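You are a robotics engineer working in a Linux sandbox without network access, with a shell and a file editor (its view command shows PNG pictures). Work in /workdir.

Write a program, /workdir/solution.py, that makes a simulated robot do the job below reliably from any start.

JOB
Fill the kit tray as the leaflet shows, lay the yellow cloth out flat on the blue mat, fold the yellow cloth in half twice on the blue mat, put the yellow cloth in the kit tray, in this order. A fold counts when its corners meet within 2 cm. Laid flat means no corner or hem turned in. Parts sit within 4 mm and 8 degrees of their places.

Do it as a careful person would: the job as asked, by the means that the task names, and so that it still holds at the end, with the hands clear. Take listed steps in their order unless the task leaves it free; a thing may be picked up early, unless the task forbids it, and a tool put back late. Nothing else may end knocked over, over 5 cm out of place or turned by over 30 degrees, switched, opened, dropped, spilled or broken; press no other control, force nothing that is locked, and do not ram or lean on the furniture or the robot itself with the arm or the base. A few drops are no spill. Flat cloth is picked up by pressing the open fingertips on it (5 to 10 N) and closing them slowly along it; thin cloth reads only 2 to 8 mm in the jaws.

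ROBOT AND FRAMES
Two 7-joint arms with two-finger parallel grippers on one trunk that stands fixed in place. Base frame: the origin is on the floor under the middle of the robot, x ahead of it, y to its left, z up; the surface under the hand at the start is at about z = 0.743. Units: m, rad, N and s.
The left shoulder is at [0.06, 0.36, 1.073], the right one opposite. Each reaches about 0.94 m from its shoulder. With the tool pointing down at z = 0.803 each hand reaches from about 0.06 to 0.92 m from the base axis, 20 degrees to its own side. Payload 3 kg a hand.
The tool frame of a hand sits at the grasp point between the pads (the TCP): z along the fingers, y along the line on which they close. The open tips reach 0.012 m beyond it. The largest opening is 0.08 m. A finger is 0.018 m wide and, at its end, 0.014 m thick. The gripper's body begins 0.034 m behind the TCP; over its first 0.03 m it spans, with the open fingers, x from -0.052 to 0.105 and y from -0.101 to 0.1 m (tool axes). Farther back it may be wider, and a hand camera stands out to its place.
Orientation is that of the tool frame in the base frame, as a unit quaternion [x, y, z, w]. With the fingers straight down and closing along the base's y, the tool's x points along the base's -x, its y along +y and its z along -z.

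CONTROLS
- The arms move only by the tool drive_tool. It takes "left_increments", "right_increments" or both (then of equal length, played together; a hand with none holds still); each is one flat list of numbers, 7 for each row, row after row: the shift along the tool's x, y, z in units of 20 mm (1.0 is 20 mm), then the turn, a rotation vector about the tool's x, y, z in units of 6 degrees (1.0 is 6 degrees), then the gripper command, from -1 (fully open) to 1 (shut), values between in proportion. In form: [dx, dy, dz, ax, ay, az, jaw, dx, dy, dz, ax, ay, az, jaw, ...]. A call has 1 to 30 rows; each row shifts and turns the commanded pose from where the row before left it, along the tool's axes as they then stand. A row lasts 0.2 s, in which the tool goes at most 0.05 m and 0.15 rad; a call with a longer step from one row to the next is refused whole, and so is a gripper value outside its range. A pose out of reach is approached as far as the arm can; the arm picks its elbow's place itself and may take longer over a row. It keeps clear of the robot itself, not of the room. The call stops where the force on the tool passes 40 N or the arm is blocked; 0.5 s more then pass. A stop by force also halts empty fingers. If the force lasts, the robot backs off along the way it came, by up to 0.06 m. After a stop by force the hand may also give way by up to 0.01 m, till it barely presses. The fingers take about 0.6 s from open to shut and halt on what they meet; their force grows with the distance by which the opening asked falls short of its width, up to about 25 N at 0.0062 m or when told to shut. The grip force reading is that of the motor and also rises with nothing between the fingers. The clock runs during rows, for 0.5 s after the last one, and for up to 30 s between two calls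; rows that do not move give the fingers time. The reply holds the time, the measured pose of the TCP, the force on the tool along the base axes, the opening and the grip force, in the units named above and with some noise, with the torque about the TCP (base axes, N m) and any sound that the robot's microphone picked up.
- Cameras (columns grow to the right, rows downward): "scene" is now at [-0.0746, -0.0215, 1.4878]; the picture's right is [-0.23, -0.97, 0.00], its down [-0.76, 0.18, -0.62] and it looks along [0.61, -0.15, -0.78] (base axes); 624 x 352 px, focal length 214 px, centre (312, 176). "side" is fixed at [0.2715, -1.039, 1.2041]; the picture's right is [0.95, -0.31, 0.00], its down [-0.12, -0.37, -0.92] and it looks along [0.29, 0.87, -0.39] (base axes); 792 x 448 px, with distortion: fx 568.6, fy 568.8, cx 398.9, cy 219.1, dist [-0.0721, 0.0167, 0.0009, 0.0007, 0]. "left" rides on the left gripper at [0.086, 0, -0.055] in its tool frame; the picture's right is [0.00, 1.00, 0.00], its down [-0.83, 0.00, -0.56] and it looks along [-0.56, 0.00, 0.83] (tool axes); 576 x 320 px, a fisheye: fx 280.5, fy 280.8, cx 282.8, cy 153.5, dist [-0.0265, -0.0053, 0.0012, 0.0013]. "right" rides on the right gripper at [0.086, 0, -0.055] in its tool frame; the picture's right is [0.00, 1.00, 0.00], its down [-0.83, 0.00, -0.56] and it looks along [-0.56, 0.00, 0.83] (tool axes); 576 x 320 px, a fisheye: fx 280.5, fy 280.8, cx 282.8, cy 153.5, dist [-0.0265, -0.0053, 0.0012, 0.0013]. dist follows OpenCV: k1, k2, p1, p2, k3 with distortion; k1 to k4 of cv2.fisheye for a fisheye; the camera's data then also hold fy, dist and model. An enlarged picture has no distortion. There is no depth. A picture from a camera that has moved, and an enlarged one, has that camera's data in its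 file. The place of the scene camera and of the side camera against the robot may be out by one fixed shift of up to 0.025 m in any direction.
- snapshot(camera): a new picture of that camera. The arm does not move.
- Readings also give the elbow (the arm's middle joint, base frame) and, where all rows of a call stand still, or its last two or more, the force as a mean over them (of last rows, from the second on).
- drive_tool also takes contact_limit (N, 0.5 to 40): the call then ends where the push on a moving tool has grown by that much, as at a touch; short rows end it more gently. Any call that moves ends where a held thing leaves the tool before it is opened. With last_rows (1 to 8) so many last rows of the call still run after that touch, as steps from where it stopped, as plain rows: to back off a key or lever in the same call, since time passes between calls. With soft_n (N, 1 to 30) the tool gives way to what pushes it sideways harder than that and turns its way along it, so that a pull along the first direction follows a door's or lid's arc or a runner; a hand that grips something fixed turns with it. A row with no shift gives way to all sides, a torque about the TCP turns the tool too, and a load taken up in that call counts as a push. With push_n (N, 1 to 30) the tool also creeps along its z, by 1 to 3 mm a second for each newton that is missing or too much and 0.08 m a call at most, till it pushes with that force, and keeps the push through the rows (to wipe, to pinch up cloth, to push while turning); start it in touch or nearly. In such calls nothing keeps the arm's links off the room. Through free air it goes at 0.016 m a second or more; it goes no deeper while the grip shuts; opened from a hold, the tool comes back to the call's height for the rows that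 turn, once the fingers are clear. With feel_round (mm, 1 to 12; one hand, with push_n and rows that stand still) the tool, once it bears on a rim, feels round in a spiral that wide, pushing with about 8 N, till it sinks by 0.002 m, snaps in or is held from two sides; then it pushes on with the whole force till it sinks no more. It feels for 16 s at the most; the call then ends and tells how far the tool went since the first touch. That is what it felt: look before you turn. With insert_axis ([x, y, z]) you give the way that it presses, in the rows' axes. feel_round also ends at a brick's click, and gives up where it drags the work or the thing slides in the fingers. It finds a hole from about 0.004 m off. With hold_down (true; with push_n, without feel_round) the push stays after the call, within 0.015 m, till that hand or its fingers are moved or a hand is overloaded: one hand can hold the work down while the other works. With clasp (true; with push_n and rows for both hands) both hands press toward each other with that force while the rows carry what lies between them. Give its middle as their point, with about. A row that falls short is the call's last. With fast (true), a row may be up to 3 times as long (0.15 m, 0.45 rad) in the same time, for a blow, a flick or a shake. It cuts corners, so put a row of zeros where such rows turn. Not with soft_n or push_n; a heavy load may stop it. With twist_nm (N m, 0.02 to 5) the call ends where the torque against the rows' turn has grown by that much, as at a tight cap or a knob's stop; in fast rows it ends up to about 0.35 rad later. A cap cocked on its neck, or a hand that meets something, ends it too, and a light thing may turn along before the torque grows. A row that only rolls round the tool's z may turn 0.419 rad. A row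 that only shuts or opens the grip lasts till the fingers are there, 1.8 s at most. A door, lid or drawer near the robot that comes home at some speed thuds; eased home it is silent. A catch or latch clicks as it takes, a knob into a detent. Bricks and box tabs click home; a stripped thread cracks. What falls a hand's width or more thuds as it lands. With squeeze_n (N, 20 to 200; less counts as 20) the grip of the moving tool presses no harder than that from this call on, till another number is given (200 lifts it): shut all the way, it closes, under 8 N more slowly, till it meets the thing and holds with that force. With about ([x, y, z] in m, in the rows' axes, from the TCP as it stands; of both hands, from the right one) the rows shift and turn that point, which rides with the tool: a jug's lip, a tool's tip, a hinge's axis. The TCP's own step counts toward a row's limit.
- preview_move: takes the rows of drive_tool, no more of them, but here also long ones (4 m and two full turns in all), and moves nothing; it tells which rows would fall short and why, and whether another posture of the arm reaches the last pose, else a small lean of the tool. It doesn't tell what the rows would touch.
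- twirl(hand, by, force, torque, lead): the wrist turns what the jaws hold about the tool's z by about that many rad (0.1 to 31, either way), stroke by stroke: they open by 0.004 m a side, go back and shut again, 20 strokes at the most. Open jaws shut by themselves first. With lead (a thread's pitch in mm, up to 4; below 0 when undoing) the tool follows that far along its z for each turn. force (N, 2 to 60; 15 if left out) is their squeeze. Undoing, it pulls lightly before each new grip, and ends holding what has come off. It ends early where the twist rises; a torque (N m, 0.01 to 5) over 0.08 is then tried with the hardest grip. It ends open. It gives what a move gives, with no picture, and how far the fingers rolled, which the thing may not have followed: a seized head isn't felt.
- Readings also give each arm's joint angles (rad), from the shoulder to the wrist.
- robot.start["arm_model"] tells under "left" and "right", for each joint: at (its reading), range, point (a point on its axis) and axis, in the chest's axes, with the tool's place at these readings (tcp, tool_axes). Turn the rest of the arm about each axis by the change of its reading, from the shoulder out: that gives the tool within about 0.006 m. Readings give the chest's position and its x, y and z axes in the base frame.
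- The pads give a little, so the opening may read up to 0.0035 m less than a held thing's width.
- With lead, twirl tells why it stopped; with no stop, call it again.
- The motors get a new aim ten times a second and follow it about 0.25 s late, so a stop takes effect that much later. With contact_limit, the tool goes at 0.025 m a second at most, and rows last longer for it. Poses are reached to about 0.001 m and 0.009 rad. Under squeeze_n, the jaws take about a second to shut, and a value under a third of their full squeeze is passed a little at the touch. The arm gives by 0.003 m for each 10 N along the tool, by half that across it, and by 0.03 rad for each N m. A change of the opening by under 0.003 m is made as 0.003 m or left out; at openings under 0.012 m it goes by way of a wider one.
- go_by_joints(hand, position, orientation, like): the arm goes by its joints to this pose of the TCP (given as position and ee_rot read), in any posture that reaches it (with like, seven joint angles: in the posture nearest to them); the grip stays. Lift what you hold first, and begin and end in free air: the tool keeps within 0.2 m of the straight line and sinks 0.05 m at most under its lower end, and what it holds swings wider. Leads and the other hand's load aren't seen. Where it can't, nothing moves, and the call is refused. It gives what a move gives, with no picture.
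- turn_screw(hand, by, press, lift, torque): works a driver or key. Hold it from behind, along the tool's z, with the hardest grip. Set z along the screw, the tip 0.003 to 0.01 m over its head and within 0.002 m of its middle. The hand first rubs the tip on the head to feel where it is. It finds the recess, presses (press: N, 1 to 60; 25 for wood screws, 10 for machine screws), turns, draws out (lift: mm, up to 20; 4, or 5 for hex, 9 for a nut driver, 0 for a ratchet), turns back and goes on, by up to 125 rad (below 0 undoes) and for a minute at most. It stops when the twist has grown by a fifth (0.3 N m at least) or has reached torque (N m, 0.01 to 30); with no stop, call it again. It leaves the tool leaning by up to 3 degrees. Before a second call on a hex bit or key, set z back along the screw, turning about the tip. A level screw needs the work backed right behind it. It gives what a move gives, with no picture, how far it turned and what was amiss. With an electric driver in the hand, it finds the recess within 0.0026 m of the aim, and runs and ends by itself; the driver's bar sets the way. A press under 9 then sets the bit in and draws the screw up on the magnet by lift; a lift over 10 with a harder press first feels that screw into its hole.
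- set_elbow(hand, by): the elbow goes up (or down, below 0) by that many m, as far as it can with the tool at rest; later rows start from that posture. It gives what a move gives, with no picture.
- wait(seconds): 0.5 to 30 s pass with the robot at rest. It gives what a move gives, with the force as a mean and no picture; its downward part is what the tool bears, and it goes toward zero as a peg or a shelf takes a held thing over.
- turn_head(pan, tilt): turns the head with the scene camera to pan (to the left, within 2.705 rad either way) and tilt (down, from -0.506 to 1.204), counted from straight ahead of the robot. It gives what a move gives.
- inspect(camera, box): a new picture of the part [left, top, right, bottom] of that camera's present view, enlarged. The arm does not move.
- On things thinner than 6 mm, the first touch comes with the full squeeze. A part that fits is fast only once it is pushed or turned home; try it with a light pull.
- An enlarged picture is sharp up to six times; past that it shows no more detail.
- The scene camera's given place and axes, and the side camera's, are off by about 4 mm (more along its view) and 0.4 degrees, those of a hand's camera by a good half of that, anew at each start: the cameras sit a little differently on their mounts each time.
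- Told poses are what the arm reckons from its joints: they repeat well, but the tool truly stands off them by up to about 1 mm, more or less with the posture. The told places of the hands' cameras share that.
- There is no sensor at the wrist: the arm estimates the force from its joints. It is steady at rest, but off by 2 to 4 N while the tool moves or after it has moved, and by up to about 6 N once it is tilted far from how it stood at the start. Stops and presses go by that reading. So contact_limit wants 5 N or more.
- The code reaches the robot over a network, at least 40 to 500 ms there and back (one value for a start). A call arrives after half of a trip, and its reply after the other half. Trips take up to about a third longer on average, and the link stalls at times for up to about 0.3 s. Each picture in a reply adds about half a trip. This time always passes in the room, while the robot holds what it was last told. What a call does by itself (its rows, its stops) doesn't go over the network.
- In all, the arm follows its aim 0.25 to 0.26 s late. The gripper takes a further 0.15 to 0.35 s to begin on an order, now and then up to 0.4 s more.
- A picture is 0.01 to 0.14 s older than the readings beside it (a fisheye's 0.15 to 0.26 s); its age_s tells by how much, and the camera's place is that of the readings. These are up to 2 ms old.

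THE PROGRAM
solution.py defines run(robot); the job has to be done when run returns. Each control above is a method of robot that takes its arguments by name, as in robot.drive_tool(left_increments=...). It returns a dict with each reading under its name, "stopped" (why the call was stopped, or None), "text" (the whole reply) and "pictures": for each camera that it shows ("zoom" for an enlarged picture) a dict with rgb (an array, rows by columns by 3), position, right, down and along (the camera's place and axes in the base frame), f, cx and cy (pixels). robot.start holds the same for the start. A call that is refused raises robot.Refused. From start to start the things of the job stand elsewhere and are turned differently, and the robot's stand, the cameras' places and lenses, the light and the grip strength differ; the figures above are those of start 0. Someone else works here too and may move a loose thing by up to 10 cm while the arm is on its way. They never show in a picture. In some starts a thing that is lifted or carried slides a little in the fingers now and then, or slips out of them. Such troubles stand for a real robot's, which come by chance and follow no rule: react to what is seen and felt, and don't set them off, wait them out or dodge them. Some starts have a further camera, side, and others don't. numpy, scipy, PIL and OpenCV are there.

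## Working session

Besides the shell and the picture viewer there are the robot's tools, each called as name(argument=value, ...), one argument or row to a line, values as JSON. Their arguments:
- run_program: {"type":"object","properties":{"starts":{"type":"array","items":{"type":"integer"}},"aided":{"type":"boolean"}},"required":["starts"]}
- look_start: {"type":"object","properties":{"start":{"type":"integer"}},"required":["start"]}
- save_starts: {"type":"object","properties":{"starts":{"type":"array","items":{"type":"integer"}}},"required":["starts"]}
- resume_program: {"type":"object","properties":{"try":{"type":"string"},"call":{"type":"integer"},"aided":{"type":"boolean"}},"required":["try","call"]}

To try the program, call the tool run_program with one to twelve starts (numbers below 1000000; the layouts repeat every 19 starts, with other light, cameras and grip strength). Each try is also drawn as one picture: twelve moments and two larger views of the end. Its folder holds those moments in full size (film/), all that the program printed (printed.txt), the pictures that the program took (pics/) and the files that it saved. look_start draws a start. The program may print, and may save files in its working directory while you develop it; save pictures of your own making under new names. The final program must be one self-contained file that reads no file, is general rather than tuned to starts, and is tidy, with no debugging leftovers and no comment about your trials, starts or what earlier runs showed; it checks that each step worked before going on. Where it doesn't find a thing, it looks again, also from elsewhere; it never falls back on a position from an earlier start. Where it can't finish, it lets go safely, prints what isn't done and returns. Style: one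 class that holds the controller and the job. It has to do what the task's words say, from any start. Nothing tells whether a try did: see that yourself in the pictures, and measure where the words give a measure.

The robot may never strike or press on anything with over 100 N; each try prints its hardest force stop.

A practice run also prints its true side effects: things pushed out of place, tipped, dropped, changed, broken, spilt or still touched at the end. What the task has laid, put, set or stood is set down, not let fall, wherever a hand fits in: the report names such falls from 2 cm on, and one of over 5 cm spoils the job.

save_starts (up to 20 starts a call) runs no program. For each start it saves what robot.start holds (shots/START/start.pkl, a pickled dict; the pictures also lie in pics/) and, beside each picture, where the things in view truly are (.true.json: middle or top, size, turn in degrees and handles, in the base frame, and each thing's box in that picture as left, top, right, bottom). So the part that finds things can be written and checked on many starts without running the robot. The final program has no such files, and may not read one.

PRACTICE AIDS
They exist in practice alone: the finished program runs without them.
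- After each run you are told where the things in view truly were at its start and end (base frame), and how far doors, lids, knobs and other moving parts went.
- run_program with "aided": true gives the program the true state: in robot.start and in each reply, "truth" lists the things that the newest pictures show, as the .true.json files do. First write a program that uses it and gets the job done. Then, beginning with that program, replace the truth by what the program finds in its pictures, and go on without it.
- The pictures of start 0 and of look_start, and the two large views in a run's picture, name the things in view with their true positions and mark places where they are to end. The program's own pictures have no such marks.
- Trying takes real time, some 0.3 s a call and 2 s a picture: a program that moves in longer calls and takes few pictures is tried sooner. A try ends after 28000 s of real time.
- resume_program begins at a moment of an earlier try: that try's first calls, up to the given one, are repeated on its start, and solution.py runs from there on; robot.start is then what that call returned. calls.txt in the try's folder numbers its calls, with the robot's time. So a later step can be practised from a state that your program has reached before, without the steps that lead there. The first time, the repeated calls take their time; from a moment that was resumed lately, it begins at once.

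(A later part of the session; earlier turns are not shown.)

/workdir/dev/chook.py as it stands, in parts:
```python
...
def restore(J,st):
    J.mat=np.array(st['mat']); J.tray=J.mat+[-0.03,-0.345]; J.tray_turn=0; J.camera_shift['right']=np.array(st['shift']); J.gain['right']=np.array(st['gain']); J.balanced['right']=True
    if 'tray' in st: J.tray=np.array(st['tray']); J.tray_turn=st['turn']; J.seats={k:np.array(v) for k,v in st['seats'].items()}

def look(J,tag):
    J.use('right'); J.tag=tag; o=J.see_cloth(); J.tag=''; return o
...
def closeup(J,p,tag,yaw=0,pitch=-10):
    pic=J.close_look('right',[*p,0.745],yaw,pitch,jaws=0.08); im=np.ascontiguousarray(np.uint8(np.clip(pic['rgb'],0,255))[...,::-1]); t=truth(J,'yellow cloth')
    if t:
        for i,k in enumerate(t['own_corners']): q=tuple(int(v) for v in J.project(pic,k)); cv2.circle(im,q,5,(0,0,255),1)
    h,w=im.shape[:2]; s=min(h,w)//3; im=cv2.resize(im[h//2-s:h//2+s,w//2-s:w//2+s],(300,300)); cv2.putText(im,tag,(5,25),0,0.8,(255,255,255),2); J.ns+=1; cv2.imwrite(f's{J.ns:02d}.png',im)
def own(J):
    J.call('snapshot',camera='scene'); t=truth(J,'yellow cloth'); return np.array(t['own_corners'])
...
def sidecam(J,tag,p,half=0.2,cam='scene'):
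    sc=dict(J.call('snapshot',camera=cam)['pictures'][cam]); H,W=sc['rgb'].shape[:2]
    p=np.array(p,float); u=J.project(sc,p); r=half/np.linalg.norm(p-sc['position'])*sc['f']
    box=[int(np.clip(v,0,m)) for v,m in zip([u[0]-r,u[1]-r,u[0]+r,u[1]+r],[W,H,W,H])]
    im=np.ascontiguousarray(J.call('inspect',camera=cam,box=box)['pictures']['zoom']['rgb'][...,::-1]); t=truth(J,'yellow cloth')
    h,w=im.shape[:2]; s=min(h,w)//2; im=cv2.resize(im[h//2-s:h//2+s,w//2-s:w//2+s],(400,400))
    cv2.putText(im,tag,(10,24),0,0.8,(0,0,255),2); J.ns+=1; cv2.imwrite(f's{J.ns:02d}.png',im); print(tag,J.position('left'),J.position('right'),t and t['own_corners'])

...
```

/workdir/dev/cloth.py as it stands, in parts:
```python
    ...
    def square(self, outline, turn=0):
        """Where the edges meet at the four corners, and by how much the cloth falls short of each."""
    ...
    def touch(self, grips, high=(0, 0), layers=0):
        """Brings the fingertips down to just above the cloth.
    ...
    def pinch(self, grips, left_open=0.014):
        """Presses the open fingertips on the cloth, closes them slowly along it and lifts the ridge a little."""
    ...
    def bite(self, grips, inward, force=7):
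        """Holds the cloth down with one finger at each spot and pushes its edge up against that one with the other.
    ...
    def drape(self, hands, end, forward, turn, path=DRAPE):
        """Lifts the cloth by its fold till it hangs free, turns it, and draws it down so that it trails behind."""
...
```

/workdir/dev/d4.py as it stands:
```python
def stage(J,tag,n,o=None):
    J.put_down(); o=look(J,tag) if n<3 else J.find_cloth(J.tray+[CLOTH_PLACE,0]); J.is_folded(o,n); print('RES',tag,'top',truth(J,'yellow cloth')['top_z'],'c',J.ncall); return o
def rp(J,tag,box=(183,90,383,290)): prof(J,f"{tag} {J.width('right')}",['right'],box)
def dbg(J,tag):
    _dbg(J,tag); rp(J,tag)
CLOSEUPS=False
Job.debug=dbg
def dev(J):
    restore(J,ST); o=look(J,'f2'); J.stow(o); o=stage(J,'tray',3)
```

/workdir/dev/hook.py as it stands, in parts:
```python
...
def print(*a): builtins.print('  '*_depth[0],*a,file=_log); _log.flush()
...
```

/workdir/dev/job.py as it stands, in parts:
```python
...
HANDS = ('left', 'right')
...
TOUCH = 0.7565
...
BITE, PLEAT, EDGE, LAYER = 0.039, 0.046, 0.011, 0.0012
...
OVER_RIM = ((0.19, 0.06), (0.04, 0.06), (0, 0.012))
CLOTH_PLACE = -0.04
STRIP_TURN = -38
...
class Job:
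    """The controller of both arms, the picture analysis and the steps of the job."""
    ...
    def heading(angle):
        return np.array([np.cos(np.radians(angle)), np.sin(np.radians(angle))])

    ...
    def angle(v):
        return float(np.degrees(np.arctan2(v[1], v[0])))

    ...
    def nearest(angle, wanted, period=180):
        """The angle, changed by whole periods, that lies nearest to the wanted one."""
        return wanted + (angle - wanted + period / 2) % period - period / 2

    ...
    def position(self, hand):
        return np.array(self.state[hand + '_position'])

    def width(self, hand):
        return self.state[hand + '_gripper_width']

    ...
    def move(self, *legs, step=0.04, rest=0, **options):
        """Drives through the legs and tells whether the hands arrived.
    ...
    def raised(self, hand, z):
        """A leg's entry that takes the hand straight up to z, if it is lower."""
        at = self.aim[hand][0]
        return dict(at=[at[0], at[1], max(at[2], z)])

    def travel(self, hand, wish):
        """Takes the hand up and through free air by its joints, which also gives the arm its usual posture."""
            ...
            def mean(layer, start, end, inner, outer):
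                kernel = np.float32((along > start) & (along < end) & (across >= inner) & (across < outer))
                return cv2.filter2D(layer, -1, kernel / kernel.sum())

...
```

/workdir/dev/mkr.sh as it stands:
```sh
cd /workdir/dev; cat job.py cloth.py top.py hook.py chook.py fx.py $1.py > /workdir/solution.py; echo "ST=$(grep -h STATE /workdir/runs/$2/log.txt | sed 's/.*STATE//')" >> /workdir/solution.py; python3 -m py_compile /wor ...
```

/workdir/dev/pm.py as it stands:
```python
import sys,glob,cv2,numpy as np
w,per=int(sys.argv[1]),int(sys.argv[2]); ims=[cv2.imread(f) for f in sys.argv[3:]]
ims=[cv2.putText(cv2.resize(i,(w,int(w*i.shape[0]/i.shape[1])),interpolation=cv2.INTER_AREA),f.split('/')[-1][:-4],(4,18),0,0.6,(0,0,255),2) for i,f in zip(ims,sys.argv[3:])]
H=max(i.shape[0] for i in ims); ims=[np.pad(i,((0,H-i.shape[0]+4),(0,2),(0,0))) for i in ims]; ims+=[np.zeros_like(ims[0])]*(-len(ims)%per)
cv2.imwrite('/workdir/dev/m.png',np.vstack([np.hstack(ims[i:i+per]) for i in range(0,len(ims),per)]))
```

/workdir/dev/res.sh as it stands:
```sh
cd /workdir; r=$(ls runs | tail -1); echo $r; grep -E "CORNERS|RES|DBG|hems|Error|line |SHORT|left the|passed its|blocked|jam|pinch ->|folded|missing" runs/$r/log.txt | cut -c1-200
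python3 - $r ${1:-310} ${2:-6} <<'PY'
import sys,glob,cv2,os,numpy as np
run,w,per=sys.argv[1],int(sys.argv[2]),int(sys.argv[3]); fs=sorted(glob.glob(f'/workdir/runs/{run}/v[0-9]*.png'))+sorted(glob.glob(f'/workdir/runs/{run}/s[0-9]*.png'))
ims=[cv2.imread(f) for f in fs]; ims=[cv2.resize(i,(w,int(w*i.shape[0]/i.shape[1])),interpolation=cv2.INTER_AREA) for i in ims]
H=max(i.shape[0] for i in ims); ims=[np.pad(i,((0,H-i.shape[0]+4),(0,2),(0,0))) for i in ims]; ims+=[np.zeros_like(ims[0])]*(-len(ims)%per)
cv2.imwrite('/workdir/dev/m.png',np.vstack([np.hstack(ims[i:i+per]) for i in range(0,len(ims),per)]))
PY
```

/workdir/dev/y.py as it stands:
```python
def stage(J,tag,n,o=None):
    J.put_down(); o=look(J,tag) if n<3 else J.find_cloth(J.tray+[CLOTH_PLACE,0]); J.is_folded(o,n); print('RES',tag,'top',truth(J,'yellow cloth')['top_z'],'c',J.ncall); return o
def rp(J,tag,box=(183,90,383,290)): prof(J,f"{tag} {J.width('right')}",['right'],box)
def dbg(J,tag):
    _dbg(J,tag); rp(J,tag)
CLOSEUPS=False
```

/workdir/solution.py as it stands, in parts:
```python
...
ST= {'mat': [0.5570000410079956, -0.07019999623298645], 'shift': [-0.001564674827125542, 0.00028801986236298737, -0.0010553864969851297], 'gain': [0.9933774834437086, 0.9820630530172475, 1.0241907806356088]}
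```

View /workdir/dev/m.png

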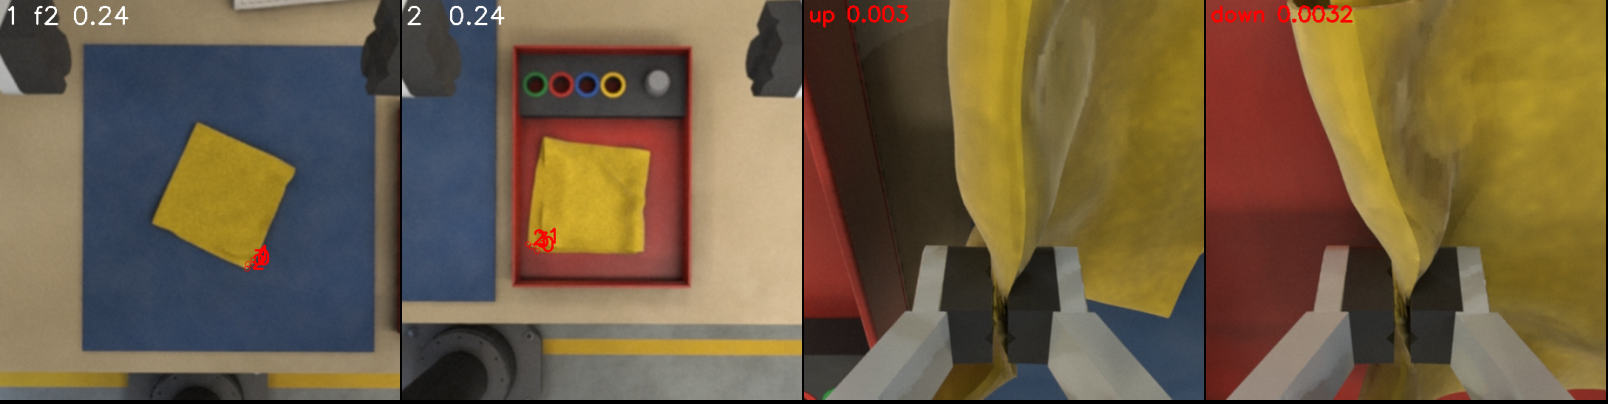

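```bash
cd /workdir; grep -E "CORNERS|DBG|RES" runs/116_start51/log.txt runs/113_start51/log.txt runs/109_start51/log.txt | cut -c1-200; cat runs/117_start51/log.txt | cut -c1-220
```

```text
runs/116_start51/log.txt: DBG in [0.0025] 37 -166 z0 | -165 -5 z11 | -167 -1 z0 | 36 -163 z0
runs/116_start51/log.txt: DBG shut [0.0025, 0.0035] 57 -116 z1 | -119 11 z10 | -125 21 z0 | 57 -114 z0
runs/116_start51/log.txt: DBG up [0.0025, 0.0035] -30 -74 z50 | -77 -41 z71 | -53 -55 z47 | -55 -60 z51
runs/116_start51/log.txt: DBG down [0.0025, 0.004] -135 -11 z0 | -128 -14 z12 | -142 -3 z0 | -135 -4 z0
runs/116_start51/log.txt: RES f2 T [14] c 31
runs/116_start51/log.txt: CORNERS 2 0 -2 z0 | 6 -3 z13 | -5 4 z1 | 0 3 z0
runs/116_start51/log.txt: RES f2 top 0.758 c 31
runs/113_start51/log.txt: DBG above [0.003] 14 -113 z0 | -109 -3 z10 | -111 1 z0 | 14 -111 z0
runs/113_start51/log.txt: DBG in [0.003] 14 -113 z0 | -109 -3 z10 | -111 1 z0 | 14 -111 z0
runs/113_start51/log.txt: DBG shut [0.003, 0.0032] 43 -67 z0 | -75 36 z10 | -77 41 z0 | 43 -64 z0
runs/113_start51/log.txt: DBG level [0.003, 0.0032] -18 -76 z7 | -61 -41 z14 | -57 -46 z0 | -33 -62 z0
runs/113_start51/log.txt: DBG up [0.003, 0.0032] -13 -72 z45 | -45 -47 z45 | -28 -60 z34 | -26 -61 z35
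runs/113_start51/log.txt: DBG down [0.003, 0.0032] -128 -11 z0 | -135 -3 z12 | -141 -3 z0 | -136 2 z0
runs/113_start51/log.txt: RES f2 T [16] c 42
runs/113_start51/log.txt: CORNERS 2 3 -8 z0 | 1 0 z13 | -3 3 z0 | -2 6 z0
runs/113_start51/log.txt: RES f2 top 0.76 c 42
runs/109_start51/log.txt: DBG bit [0.0047] -53 -23 z36 | -68 247 z11 | -69 251 z0 | -39 -26 z0
runs/109_start51/log.txt: DBG down [0.0027] -55 30 z33 | -65 35 z11 | -66 39 z0 | -6 -42 z2
runs/109_start51/log.txt: RES f2 T [100] c 17
runs/109_start51/log.txt: CORNERS 2 -10 26 z5 | -17 13 z8 | -17 17 z0 | 45 -56 z2
runs/109_start51/log.txt: RES f2 top 0.771 c 17
runs/109_start51/log.txt: DBG bit [0.0022] -51 135 z5 | -59 122 z8 | -59 126 z0 | 0 37 z2
runs/109_start51/log.txt: DBG up [0.0022] -52 107 z5 | -60 97 z9 | -59 101 z0 | 0 22 z28
runs/109_start51/log.txt: DBG down [0.0022] -58 133 z6 | -65 127 z10 | -65 133 z1 | 0 36 z3
runs/109_start51/log.txt: RES f3 T [115] c 41
runs/109_start51/log.txt: CORNERS 3 -10 25 z6 | -17 19 z10 | -17 25 z1 | 46 -70 z3
runs/109_start51/log.txt: RES tray top 0.775 c 41
 VIEW 1 f2 c=4 area 0.243 (0.27, [6, 6, 14, 6, 9, 9], 0.758) j3 0.017 0.506
 ~ 9 {'push_n': 8} stopped in row 17 (right hand): the held thing left the tool; the commanded r[0.6052, -0.0803, 0.7581] F[-1.5, -0.7, 0.2] w0.0123
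 jam [0.0095]
 pinch -> True [0.0095]
 DBG up [0.003] -47 104 z0 | -46 94 z13 | -40 112 z1 | -40 106 z0
 DBG down [0.0032] -69 121 z1 | -56 112 z14 | -60 133 z1 | -63 128 z1
 VIEW 2  c=25 area 0.245 (0.26, [14, 6, 20, 9, 15, 16], 0.763) j3 0.017 -0.098
 folded 3 0.1539 0.1571 0.912 [ 3.  2.  2. 11.] [141. 149. 153. 156.]
 RES f3 T [20] c 25
 CORNERS 3 -6 -2 z1 | 4 -10 z14 | 2 9 z1 | 0 4 z1
 RES tray top 0.763 c 25
 end t 434.4 calls 25 real 77
```

```bash
cd /workdir/dev; cat >> y.py <<'E'
def fr(J,tag,f):
    k=own(J); a=k[:,:2]@J.heading(f); b=k[:,:2]@J.heading(f+90); D=np.linalg.norm(k[:,None,:2]-k[None,:,:2],axis=2).max()
    print('DBG',tag,'fwd',np.round(1000*(a-a.mean())),'side',np.round(1000*(b-b.mean())),'z',np.round(1000*(k[:,2]-.744)),'gap',round(1000*D),[J.width(h) for h in HANDS])
E
cp y.py d4.py; cat >> d4.py <<'E'
def stow(self,outline):
    far_right, far_left = self.square(outline, STRIP_TURN)[0][1:3]
    yaw = self.angle(far_left - far_right)-90
    inward, forward = -self.heading(yaw), self.heading(self.tray_turn - 90)
    fr(self,'before',yaw)
    self.pinch({'right': ((far_right + far_left) / 2 + EDGE * inward, yaw, 0.05)},0.018)
    fr(self,'pinched',yaw); rp(self,'p')
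    end = self.tray + CLOTH_PLACE * self.heading(self.tray_turn) + 0.058 * forward
    if self.drape(['right'], end, forward, self.tray_turn-90 - yaw, ((0.19, 0.06), (0.04, 0.06), (0, 0.006))):
        fr(self,'down',-90)
        self.move({'right': dict(jaws=0.014)}, {'right': dict(at=[*end, TOUCH + 0.003])}, step=0.005)
        self.move({'right': {}, 'rows': 4},{'right': dict(jaws=0.05), 'rows': 5}, rest=2,push_n=4)
        self.move({'right': self.raised('right', 0.85)}, step=0.02)
    fr(self,'after',-90)
Job.debug=lambda J,t: rp(J,t)
def dev(J):
    restore(J,ST); o=look(J,'f2'); stow(J,o); o=stage(J,'tray',3)
E
sh mkr.sh d4 104_start51
```

```text
(no output)
```

resume_program(
  try="116_start51",
  call=168,
  aided=true,
)

```text
start 51: the program ran to its end; ended at 430 s after 24 calls; force stops 0; side effects: none; picture: runs/118_start51/film.png
truly, at the start (base frame, m): green service fuse middle [0.515, 0.286, 0.765], turned -145.0 degrees; red service fuse middle [0.492, 0.34, 0.765], turned 35.0 degrees; blue service fuse middle [0.385, 0.276, 0.765], turned 121.0 degrees; yellow service fuse middle [0.453, 0.168, 0.765], turned 53.0 degrees; purple tape roll middle [0.441, 0.429, 0.749], turned -129.0 degrees; yellow cloth middle [0.649, 0.293, 0.757], its own corners [[0.666, 0.39, 0.741], [0.646, 0.3, 0.741], [0.603, 0.157, 0.741], [0.578, 0.321, 0.742]], 26% lying open; blue mat top [0.56, -0.07, 0.743], turned -90.0 degrees; kit tray top [0.49, -0.415, 0.744], turned -90.0 degrees
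truly, at the end (base frame, m): green service fuse middle [0.558, 0.608, 0.765], turned 135.0 degrees; red service fuse middle [0.502, 0.61, 0.765], turned -20.0 degrees; blue service fuse middle [0.439, 0.609, 0.765], turned 46.0 degrees; yellow service fuse middle [0.381, 0.609, 0.765], turned -16.0 degrees; purple tape roll middle [0.627, 0.608, 0.749], turned 131.0 degrees; yellow cloth middle [0.484, -0.412, 0.749], its own corners [[0.419, -0.343, 0.745], [0.408, -0.384, 0.752], [0.417, -0.334, 0.745], [0.42, -0.337, 0.745]], 26% lying open; blue mat top [0.56, -0.07, 0.743], turned -90.0 degrees; kit tray top [0.49, -0.415, 0.744], turned -90.0 degrees; kit tray middle [0.53, -0.415, 0.76], turned -90.0 degrees
```

```bash
cd /workdir/dev; sh res.sh 400 5
```

```text
118_start51
 DBG before fwd [ 1.  7. -7. -1.] side [-3. -1.  1.  3.] z [ 0. 13.  1.  0.] gap 14 [0.05, 0.0798]
 pinch -> True [0.0018]
 DBG pinched fwd [ 1. 10. -7. -3.] side [-3.  5. -2.  0.] z [ 0. 11.  1.  0.] gap 19 [0.05, 0.0018]
 DBG down fwd [ -7.  38. -18. -13.] side [ 3. -8.  2.  3.] z [1. 7. 2. 1.] gap 57 [0.05, 0.0018]
 DBG after fwd [ -7.  34. -16. -13.] side [ 3. -8.  1.  4.] z [1. 8. 1. 1.] gap 51 [0.05, 0.0503]
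 folded 3 0.157 0.158 0.889 [ 4. 10. 10.  3.] [134. 153. 145. 161.]
 RES f3 T [50] c 24
 CORNERS 3 3 6 z1 | -8 -34 z8 | 1 15 z1 | 4 12 z1
 RES tray top 0.777 c 24
```

View /workdir/dev/m.png

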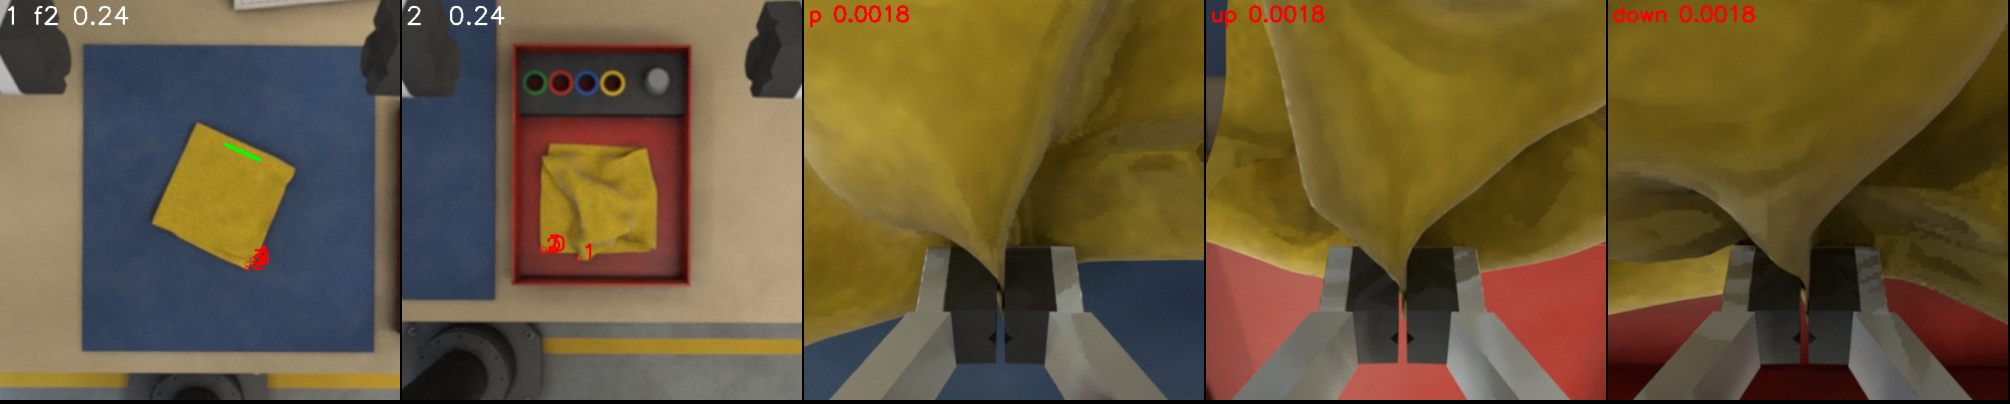

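```bash
cd /workdir/dev; cp y.py d4.py; cat >> d4.py <<'E'
def stow(self,outline):
    far_right, far_left = self.square(outline, STRIP_TURN)[0][2:4]
    yaw = self.nearest(self.angle(far_left - far_right),140,360)
    inward, forward = self.heading(yaw+90), self.heading(self.tray_turn - 90)
    fr(self,'before',yaw-90)
    self.travel('right',dict(at=[*far_left,0.9],yaw=yaw,pitch=0,jaws=0.05))
    self.bite({'right': ((far_right + far_left) / 2 + BITE * inward, yaw, BITE + 0.011)}, inward, 8)
    fr(self,'pinched',yaw-90); rp(self,'p')
    self.move({'right': dict(self.raised('right', TOUCH + 0.008), roll=0)}, step=0.004)
    end = self.tray + CLOTH_PLACE * self.heading(self.tray_turn) + 0.034 * forward
    if self.drape(['right'], end, forward, self.tray_turn - yaw, ((0.25,0.15),(0.25,0.125),(0.19,0.09),(0.12,0.06),(0.04,0.06),(0,0.012))):
        fr(self,'down',-90)
        self.move({'right': dict(jaws=0.05)}, {'right': dict(at=[*end + 0.02 * forward, TOUCH + 0.008])}, step=0.005)
        self.move({'right': self.raised('right', 0.85)}, step=0.02)
    fr(self,'after',-90)
Job.debug=lambda J,t: (rp(J,t),sidecam(J,t,J.position('right')-[0,0,0.05],0.15,'side'))
def dev(J):
    restore(J,ST); o=look(J,'f2'); stow(J,o); o=stage(J,'tray',3)
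E
sh mkr.sh d4 104_start51
```

```text
(no output)
```

resume_program(
  try="116_start51",
  call=168,
  aided=true,
)

```text
start 51: the program ran to its end; ended at 437 s after 29 calls; force stops 0; side effects: none; picture: runs/119_start51/film.png
truly, at the start (base frame, m): green service fuse middle [0.515, 0.286, 0.765], turned -145.0 degrees; red service fuse middle [0.492, 0.34, 0.765], turned 35.0 degrees; blue service fuse middle [0.385, 0.276, 0.765], turned 121.0 degrees; yellow service fuse middle [0.453, 0.168, 0.765], turned 53.0 degrees; purple tape roll middle [0.441, 0.429, 0.749], turned -129.0 degrees; yellow cloth middle [0.649, 0.293, 0.757], its own corners [[0.666, 0.39, 0.741], [0.646, 0.3, 0.741], [0.603, 0.157, 0.741], [0.578, 0.321, 0.742]], 26% lying open; blue mat top [0.56, -0.07, 0.743], turned -90.0 degrees; kit tray top [0.49, -0.415, 0.744], turned -90.0 degrees
truly, at the end (base frame, m): green service fuse middle [0.558, 0.608, 0.765], turned 135.0 degrees; red service fuse middle [0.502, 0.61, 0.765], turned -20.0 degrees; blue service fuse middle [0.439, 0.609, 0.765], turned 46.0 degrees; yellow service fuse middle [0.381, 0.609, 0.765], turned -16.0 degrees; purple tape roll middle [0.627, 0.608, 0.749], turned 131.0 degrees; yellow cloth middle [0.482, -0.401, 0.749], its own corners [[0.524, -0.305, 0.754], [0.53, -0.333, 0.76], [0.554, -0.331, 0.745], [0.549, -0.33, 0.745]], 27% lying open; blue mat top [0.56, -0.07, 0.743], turned -90.0 degrees; kit tray top [0.49, -0.415, 0.744], turned -90.0 degrees; kit tray middle [0.53, -0.415, 0.76], turned -90.0 degrees
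```

```bash
cd /workdir/dev; sh res.sh 400 4
```

```text
119_start51
 DBG before fwd [-3. -1.  1.  3.] side [-1. -7.  7.  1.] z [ 0. 13.  1.  0.] gap 14 [0.05, 0.0798]
 pinch -> True [0.0035]
 DBG pinched fwd [-4.  2.  0.  1.] side [ -0. -12.   8.   3.] z [ 0. 14.  1.  0.] gap 20 [0.05, 0.0035]
 DBG down fwd [-20.  10.   6.   5.] side [-16. -11.  15.  10.] z [10. 17.  1.  1.] gap 40 [0.05, 0.0035]
 DBG after fwd [-20.   8.   6.   5.] side [-15.  -9.  15.  10.] z [10. 16.  1.  1.] gap 40 [0.05, 0.0495]
 folded 3 0.16 0.1726 0.829 [ 2. -1. 21.  7.] [140. 174. 163. 134.]
 RES f3 F [39] c 29
 CORNERS 3 -15 19 z10 | -9 -8 z16 | 14 -6 z1 | 9 -5 z1
 RES tray top 0.767 c 29
```

View /workdir/dev/m.png

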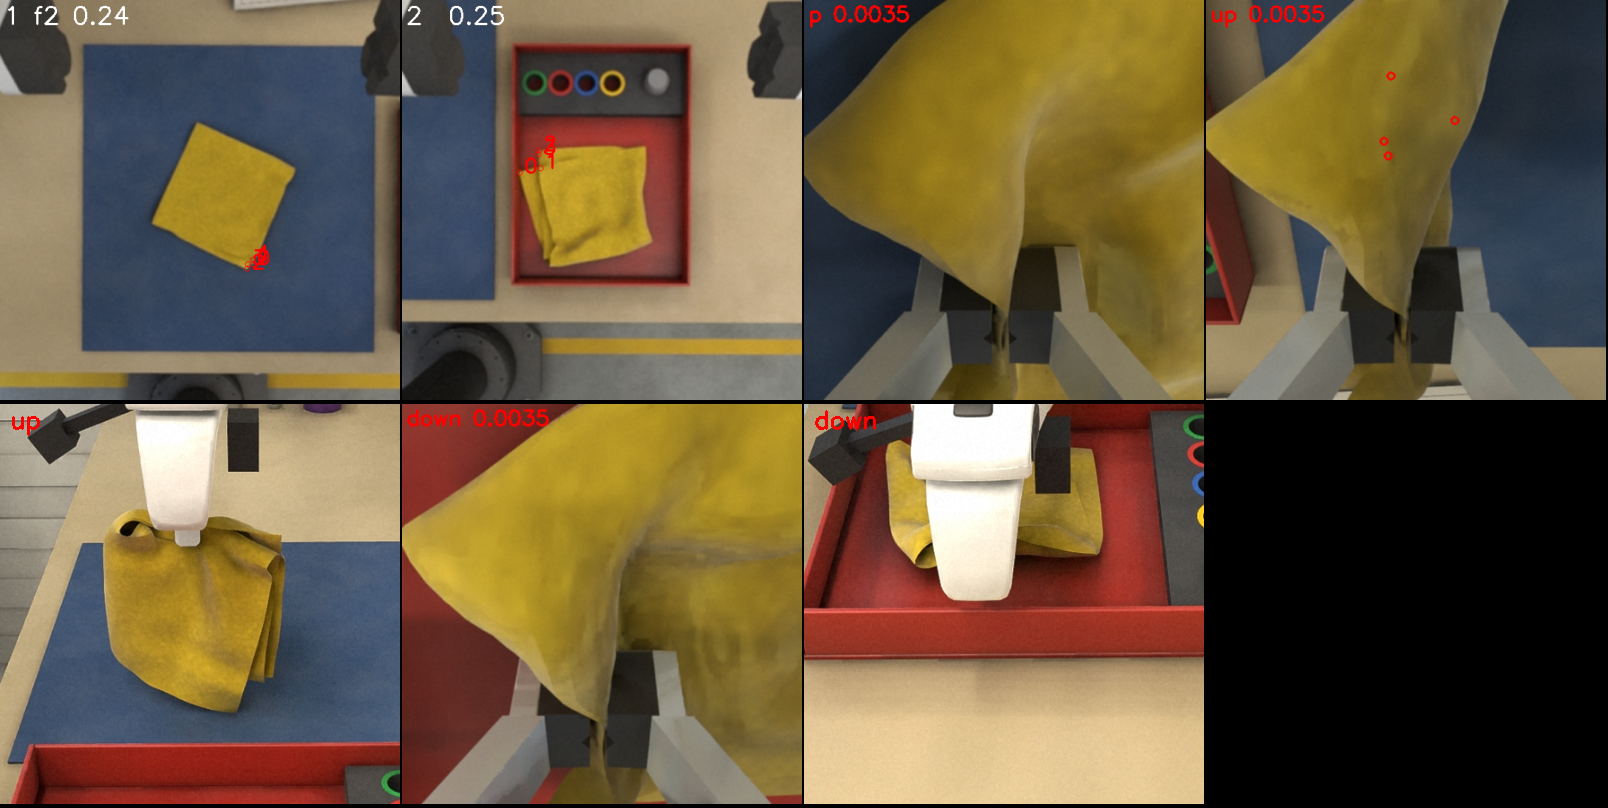

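```bash
cd /workdir/dev; grep -n "def stow" -A16 cloth_old6.py cloth_old5.py 2>/dev/null | cut -c1-190 | head -60; grep -E "RES|CORNERS|folded" ../runs/095*/log.txt | head; cp y.py z.py; cat >> z.py <<'E'
def stow(self,outline,B,force):
    far_right, far_left = self.square(outline, STRIP_TURN)[0][1:3]
    yaw = self.angle(far_left - far_right)
    inward, forward = self.heading(yaw+90), self.heading(self.tray_turn - 90)
    fr(self,'before',yaw-90)
    self.bite({'right': ((far_right + far_left) / 2 + B * inward, yaw, min(B + 0.011,0.08))}, inward, force)
    fr(self,'pinched',yaw-90); rp(self,'p')
    self.move({'right': dict(self.raised('right', TOUCH + 0.008), roll=0)}, step=0.004)
    end = self.tray + CLOTH_PLACE * self.heading(self.tray_turn) + (0.073-B) * forward
    if self.drape(['right'], end, forward, self.tray_turn - yaw, OVER_RIM):
        fr(self,'down',-90)
        self.move({'right': dict(jaws=0.05)}, {'right': dict(at=[*end + (B-0.019) * forward, TOUCH + 0.008])}, step=0.005)
        self.move({'right': self.raised('right', 0.85)}, step=0.02)
    fr(self,'after',-90)
Job.debug=lambda J,t: (fr(J,t,-90),sidecam(J,t,J.position('right')-[0,0,0.02],0.13,'side'))
E
cp z.py d4.py; cat >> d4.py <<'E'
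def dev(J):
    restore(J,ST); o=look(J,'f2'); stow(J,o,0.066,8); o=stage(J,'tray',3)
E
sh mkr.sh d4 104_start51
```

```text
cloth_old6.py:477:    def stow(self, outline):
cloth_old6.py-478-        """Pushes the folded cloth's spine up to an arch, grips that and draws it over the rim into the tray."""
cloth_old6.py-479-        self.find_tray()
cloth_old6.py-480-        near_right, far_right, far_left, near_left = self.square(outline, STRIP_TURN)[0]
cloth_old6.py-481-        ahead = self.angle(far_left - far_right) - 90
cloth_old6.py-482-        inward, forward = -self.heading(ahead), self.heading(self.tray_turn - 90)
cloth_old6.py-483-        if not self.bite({'right': ((far_right + far_left) / 2 + SIDE / 4 * inward, ahead + 90, 0.08)}, inward, 14, -2):
cloth_old6.py-484-            return
cloth_old6.py-485-        self.move({'right': dict(self.raised('right', TOUCH + 0.008), roll=0)}, step=0.004, rest=1)
cloth_old6.py-486-        end = self.tray + CLOTH_PLACE * self.heading(self.tray_turn) - 0.002 * forward
cloth_old6.py-487-        if self.width('right') > 0.0027 and self.drape(['right'], end, forward, self.tray_turn - 90 - ahead, OVER_RIM):
cloth_old6.py-488-            self.land(['right'], forward, 4)
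cloth_old6.py-489-        elif self.aim['right'][0][2] < TOUCH + 0.01:
cloth_old6.py-490-            self.land(['right'], -inward, 4)
cloth_old6.py-491-
cloth_old6.py-492-    def in_tray(self, outline):
cloth_old6.py-493-        offsets = (outline - self.tray) @ np.stack([self.heading(self.tray_turn), self.heading(self.tray_turn + 90)], 1)
--
cloth_old5.py:477:    def stow(self, outline):
cloth_old5.py-478-        """Takes the folded cloth by its ridge and draws it over the rim into the free part of the tray."""
cloth_old5.py-479-        near_right, far_right, far_left, near_left = self.square(outline, STRIP_TURN)[0]
cloth_old5.py-480-        ahead = self.angle(far_left - far_right) - 90
cloth_old5.py-481-        inward, forward = -self.heading(ahead), self.heading(self.tray_turn - 90)
cloth_old5.py-482-        if self.bite({'right': ((far_right + far_left) / 2 + BITE * inward, ahead + 90, BITE + 0.013)}, inward, 0.009):
cloth_old5.py-483-            end = self.tray + CLOTH_PLACE * self.heading(self.tray_turn) + 0.028 * forward
cloth_old5.py-484-            if self.drape(['right'], end, forward, self.tray_turn - 90 - ahead):
cloth_old5.py-485-                self.land(['right'], forward, 5, 0.024)
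cloth_old5.py-486-
cloth_old5.py-487-    def in_tray(self, outline):
cloth_old5.py-488-        offsets = (outline - self.tray) @ np.stack([self.heading(self.tray_turn), self.heading(self.tray_turn + 90)], 1)
cloth_old5.py-489-        return bool(np.all(np.abs(offsets - [CLOTH_PLACE, 0]) < 0.108))
cloth_old5.py-490-
cloth_old5.py-491-    def fold_and_stow(self, outline):
cloth_old5.py-492-        for folds, fold in enumerate((self.first_fold, self.second_fold), 1):
cloth_old5.py-493-            fold(outline)
 folded 3 0.148 0.151 0.942 [1. 4. 1. 3.] [148. 140. 148. 145.]
 RES f3 [1, 2, 3, 3, 3, 5] True
 RES end 411 -343 z5 | 411 -342 z4 | 408 -343 z4 | 412 -340 z1
```

resume_program(
  try="116_start51",
  call=168,
  aided=true,
)

```text
start 51: the program ran to its end; ended at 436 s after 27 calls; force stops 0; side effects: none; picture: runs/120_start51/film.png
truly, at the start (base frame, m): green service fuse middle [0.515, 0.286, 0.765], turned -145.0 degrees; red service fuse middle [0.492, 0.34, 0.765], turned 35.0 degrees; blue service fuse middle [0.385, 0.276, 0.765], turned 121.0 degrees; yellow service fuse middle [0.453, 0.168, 0.765], turned 53.0 degrees; purple tape roll middle [0.441, 0.429, 0.749], turned -129.0 degrees; yellow cloth middle [0.649, 0.293, 0.757], its own corners [[0.666, 0.39, 0.741], [0.646, 0.3, 0.741], [0.603, 0.157, 0.741], [0.578, 0.321, 0.742]], 26% lying open; blue mat top [0.56, -0.07, 0.743], turned -90.0 degrees; kit tray top [0.49, -0.415, 0.744], turned -90.0 degrees
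truly, at the end (base frame, m): green service fuse middle [0.558, 0.608, 0.765], turned 135.0 degrees; red service fuse middle [0.502, 0.61, 0.765], turned -20.0 degrees; blue service fuse middle [0.439, 0.609, 0.765], turned 46.0 degrees; yellow service fuse middle [0.381, 0.609, 0.765], turned -16.0 degrees; purple tape roll middle [0.627, 0.608, 0.749], turned 131.0 degrees; yellow cloth middle [0.484, -0.397, 0.748], its own corners [[0.411, -0.325, 0.745], [0.417, -0.345, 0.759], [0.417, -0.325, 0.746], [0.414, -0.327, 0.746]], 26% lying open; blue mat top [0.56, -0.07, 0.743], turned -90.0 degrees; kit tray top [0.49, -0.415, 0.744], turned -90.0 degrees; kit tray middle [0.53, -0.415, 0.76], turned -90.0 degrees
```

```bash
cd /workdir/dev; sh res.sh 330 5; cp m.png m1.png; sed -i 's/stow(J,o,0.066,8)/stow(J,o,0.026,6)/' d4.py; sh mkr.sh d4 104_start51
```

```text
120_start51
 DBG before fwd [ 1.  7. -7. -1.] side [-3. -1.  1.  3.] z [ 0. 13.  1.  0.] gap 14 [0.05, 0.0798]
 ~ 7 {'push_n': 8} stopped in row 25 (right hand): the held thing left the tool; the commanded r[0.5812, -0.0689, 0.7576] F[0.6, -0.3, 1.4] w0.0123
 pinch -> True [0.006]
 DBG pinched fwd [ 1.  7. -7. -1.] side [-3.  0.  1.  2.] z [ 0. 13.  1.  0.] gap 14 [0.05, 0.006]
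 DBG up fwd [-1.  9. -6. -2.] side [-3. -1.  1.  3.] z [ 0. 12.  1.  0.] gap 15 [0.05, 0.0037]
 DBG down fwd [-5. 13. -5. -3.] side [-4.  2.  2.  0.] z [ 1. 15.  2.  2.] gap 19 [0.05, 0.0037]
 DBG down fwd [-5. 13. -6. -3.] side [-4.  2.  2.  0.] z [ 1. 15.  2.  2.] gap 19 [0.05, 0.0037]
 DBG after fwd [-5. 15. -5. -3.] side [-4.  2.  2. -1.] z [ 1. 15.  2.  2.] gap 21 [0.05, 0.05]
 folded 3 0.1502 0.151 0.946 [3. 2. 3. 5.] [143. 143. 151. 153.]
 RES f3 T [20] c 27
 CORNERS 3 -3 5 z1 | 2 -14 z15 | 2 5 z2 | 0 3 z2
 RES tray top 0.766 c 27
```

resume_program(
  try="116_start51",
  call=168,
  aided=true,
)

```text
start 51: the program ran to its end; ended at 432 s after 27 calls; force stops 0; side effects: none; picture: runs/121_start51/film.png
truly, at the start (base frame, m): green service fuse middle [0.515, 0.286, 0.765], turned -145.0 degrees; red service fuse middle [0.492, 0.34, 0.765], turned 35.0 degrees; blue service fuse middle [0.385, 0.276, 0.765], turned 121.0 degrees; yellow service fuse middle [0.453, 0.168, 0.765], turned 53.0 degrees; purple tape roll middle [0.441, 0.429, 0.749], turned -129.0 degrees; yellow cloth middle [0.649, 0.293, 0.757], its own corners [[0.666, 0.39, 0.741], [0.646, 0.3, 0.741], [0.603, 0.157, 0.741], [0.578, 0.321, 0.742]], 26% lying open; blue mat top [0.56, -0.07, 0.743], turned -90.0 degrees; kit tray top [0.49, -0.415, 0.744], turned -90.0 degrees
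truly, at the end (base frame, m): green service fuse middle [0.558, 0.608, 0.765], turned 135.0 degrees; red service fuse middle [0.502, 0.61, 0.765], turned -20.0 degrees; blue service fuse middle [0.439, 0.609, 0.765], turned 46.0 degrees; yellow service fuse middle [0.381, 0.609, 0.765], turned -16.0 degrees; purple tape roll middle [0.627, 0.608, 0.749], turned 131.0 degrees; yellow cloth middle [0.481, -0.408, 0.747], its own corners [[0.406, -0.342, 0.745], [0.418, -0.35, 0.758], [0.413, -0.332, 0.745], [0.409, -0.338, 0.745]], 26% lying open; blue mat top [0.56, -0.07, 0.743], turned -90.0 degrees; kit tray top [0.49, -0.415, 0.744], turned -90.0 degrees; kit tray middle [0.53, -0.415, 0.76], turned -90.0 degrees
```

```bash
cd /workdir/dev; sh res.sh 330 5; cp m.png m2.png; python3 pm.py 1660 1 m1.png m2.png
```

```text
121_start51
 DBG before fwd [ 1.  7. -7. -1.] side [-3. -1.  1.  3.] z [ 0. 13.  1.  0.] gap 14 [0.05, 0.0798]
 pinch -> True [0.0025]
 DBG pinched fwd [-1. 13. -8. -3.] side [-3. -1.  2.  2.] z [ 0. 13.  1.  0.] gap 22 [0.05, 0.0025]
 DBG up fwd [ 0. 11. -9. -2.] side [-4. -0.  3.  2.] z [ 0. 14.  1.  0.] gap 20 [0.05, 0.0025]
 DBG down fwd [ 1. 10. -9. -3.] side [-6.  7.  1. -3.] z [ 1. 14.  1.  1.] gap 20 [0.05, 0.0025]
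 DBG down fwd [ 1. 10. -9. -3.] side [-6.  7.  1. -3.] z [ 1. 14.  1.  1.] gap 20 [0.05, 0.0025]
 DBG after fwd [ 2.  9. -9. -3.] side [-6.  6.  1. -3.] z [ 1. 14.  1.  1.] gap 19 [0.05, 0.0498]
 folded 3 0.153 0.153 0.937 [7. 1. 4. 7.] [144. 146. 147. 157.]
 RES f3 T [18] c 27
 CORNERS 3 -5 -1 z1 | 6 -9 z14 | 1 8 z1 | -2 2 z1
 RES tray top 0.764 c 27
```

View /workdir/dev/m.png

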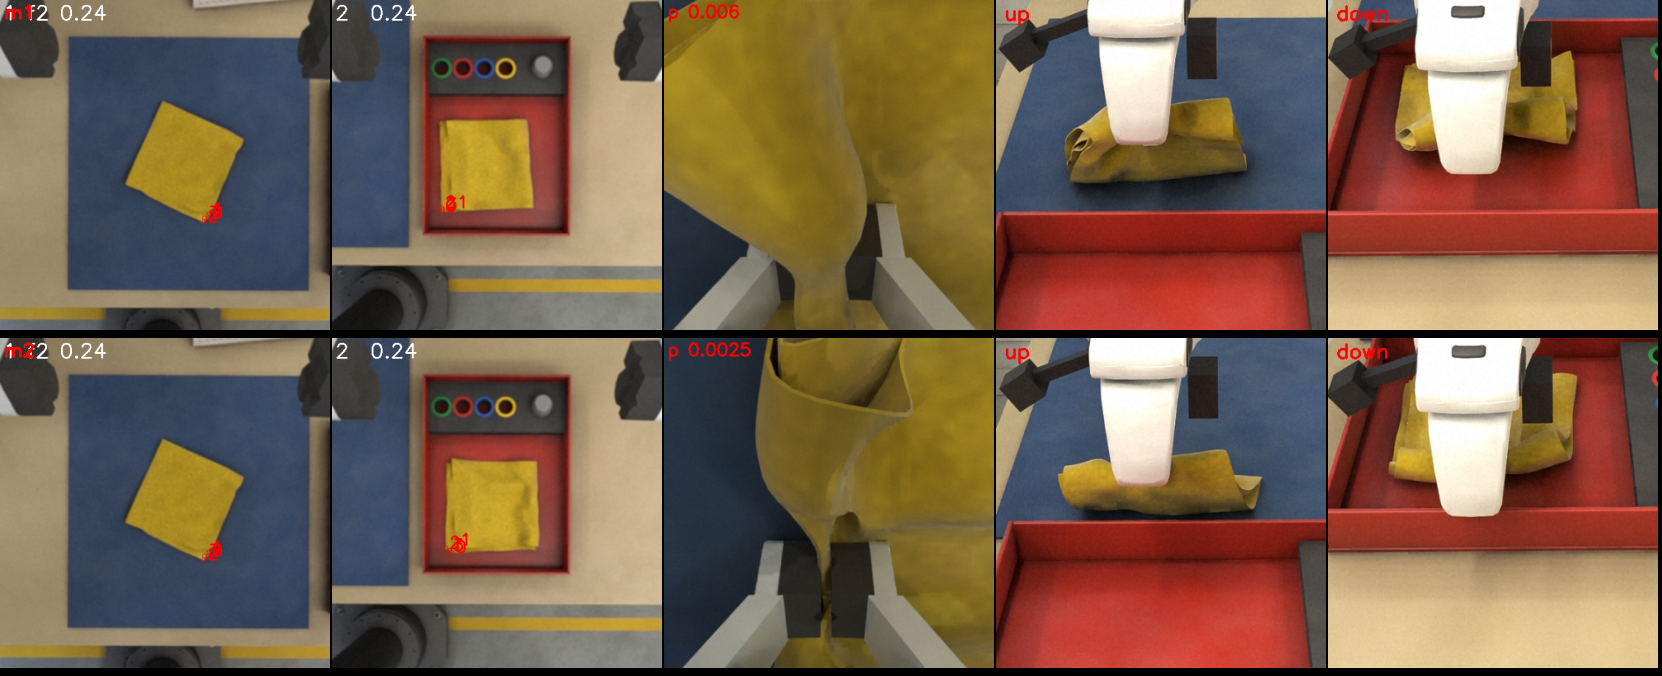

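```bash
cd /workdir/dev; cat >> z.py <<'E'
def tug(J,o,by):
    P=J.square(o)[0]; p=P[3]+np.array([0.03,-0.045])
    J.touch({'right':(p,0,0.0)},layers=3)
    J.move({'right':{},'rows':4},{'right':dict(at=[*p+[0,by],J.aim['right'][0][2]])},step=0.003,push_n=3)
    fr(J,'tugging',-90)
    J.move({'right': J.raised('right', 0.85)}, step=0.02); fr(J,'tugged',-90)
E
cp z.py d4.py; cat >> d4.py <<'E'
Job.debug=lambda J,t:None
def dev(J):
    restore(J,ST); o=look(J,'f2'); stow(J,o,0.066,8); o=stage(J,'tray',3); closeup(J,J.square(o)[0][3],'a',0,-30); tug(J,o,0.012); o=stage(J,'tray',3); closeup(J,J.square(o)[0][3],'b',0,-30);  tug(J,o,0.03); o=stage(J,'tray',3); closeup(J,J.square(o)[0][3],'c',0,-30)
E
sh mkr.sh d4 104_start51
```

```text
(no output)
```

resume_program(
  try="116_start51",
  call=168,
  aided=true,
)

```text
start 51: the program ran to its end; ended at 473 s after 47 calls; force stops 0; side effects: none; picture: runs/122_start51/film.png
truly, at the start (base frame, m): green service fuse middle [0.515, 0.286, 0.765], turned -145.0 degrees; red service fuse middle [0.492, 0.34, 0.765], turned 35.0 degrees; blue service fuse middle [0.385, 0.276, 0.765], turned 121.0 degrees; yellow service fuse middle [0.453, 0.168, 0.765], turned 53.0 degrees; purple tape roll middle [0.441, 0.429, 0.749], turned -129.0 degrees; yellow cloth middle [0.649, 0.293, 0.757], its own corners [[0.666, 0.39, 0.741], [0.646, 0.3, 0.741], [0.603, 0.157, 0.741], [0.578, 0.321, 0.742]], 26% lying open; blue mat top [0.56, -0.07, 0.743], turned -90.0 degrees; kit tray top [0.49, -0.415, 0.744], turned -90.0 degrees
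truly, at the end (base frame, m): green service fuse middle [0.558, 0.608, 0.765], turned 135.0 degrees; red service fuse middle [0.502, 0.61, 0.765], turned -20.0 degrees; blue service fuse middle [0.439, 0.609, 0.765], turned 46.0 degrees; yellow service fuse middle [0.381, 0.609, 0.765], turned -16.0 degrees; purple tape roll middle [0.627, 0.608, 0.749], turned 131.0 degrees; yellow cloth middle [0.484, -0.368, 0.748], its own corners [[0.417, -0.297, 0.745], [0.42, -0.299, 0.756], [0.423, -0.297, 0.747], [0.42, -0.297, 0.746]], 25% lying open; blue mat top [0.56, -0.07, 0.743], turned -90.0 degrees; kit tray top [0.488, -0.408, 0.744], turned -92.0 degrees; kit tray middle [0.528, -0.409, 0.76], turned -92.0 degrees
```

```bash
cd /workdir/dev; sh res.sh 400 4
```

```text
122_start51
 DBG before fwd [ 1.  7. -7. -1.] side [-3. -1.  1.  3.] z [ 0. 13.  1.  0.] gap 14 [0.05, 0.0798]
 ~ 7 {'push_n': 8} stopped in row 25 (right hand): the held thing left the tool; the commanded r[0.5814, -0.0702, 0.7576] F[0.3, -0.4, 1.5] w0.0125
 jam [0.0063]
 pinch -> True [0.0037]
 DBG pinched fwd [ 1.  9. -8. -2.] side [-4.  0.  1.  2.] z [ 0. 13.  1.  0.] gap 17 [0.05, 0.0037]
 DBG down fwd [-6. 13. -5. -3.] side [-3.  1.  2.  0.] z [ 1. 15.  2.  2.] gap 19 [0.05, 0.0037]
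 DBG after fwd [-6. 14. -5. -3.] side [-3.  1.  3. -0.] z [ 1. 15.  2.  2.] gap 20 [0.05, 0.0498]
 folded 3 0.15 0.151 0.95 [1. 2. 4. 4.] [145. 143. 150. 148.]
 RES f3 T [20] c 23
 CORNERS 3 -3 6 z1 | 0 -14 z15 | 2 5 z2 | 0 3 z2
 RES tray top 0.767 c 23
 DBG tugging fwd [-6. 14. -5. -4.] side [-3.  1.  3. -0.] z [ 1. 13.  3.  2.] gap 20 [0.05, 0.0]
 DBG tugged fwd [-6. 14. -5. -4.] side [-3.  1.  3. -1.] z [ 1. 14.  2.  2.] gap 19 [0.05, 0.0]
 folded 3 0.1505 0.1508 0.952 [2. 1. 4. 3.] [146. 142. 150. 149.]
 RES f3 T [19] c 34
 CORNERS 3 -2 5 z1 | 0 -13 z14 | 2 4 z2 | 0 3 z2
 RES tray top 0.767 c 34
 DBG tugging fwd [-1.  2. -1. -1.] side [-3.  1.  3. -0.] z [ 1. 12.  3.  2.] gap 6 [0.05, 0.0]
 DBG tugged fwd [-1.  2. -1. -1.] side [-3.  0.  3.  0.] z [ 1. 12.  3.  2.] gap 6 [0.05, 0.0]
 folded 3 0.1457 0.1506 0.953 [2. 4. 3. 3.] [149. 144. 148. 138.]
 RES f3 T [6] c 45
 CORNERS 3 -3 0 z1 | 0 -1 z12 | 3 0 z3 | 0 0 z2
 RES tray top 0.767 c 45
```

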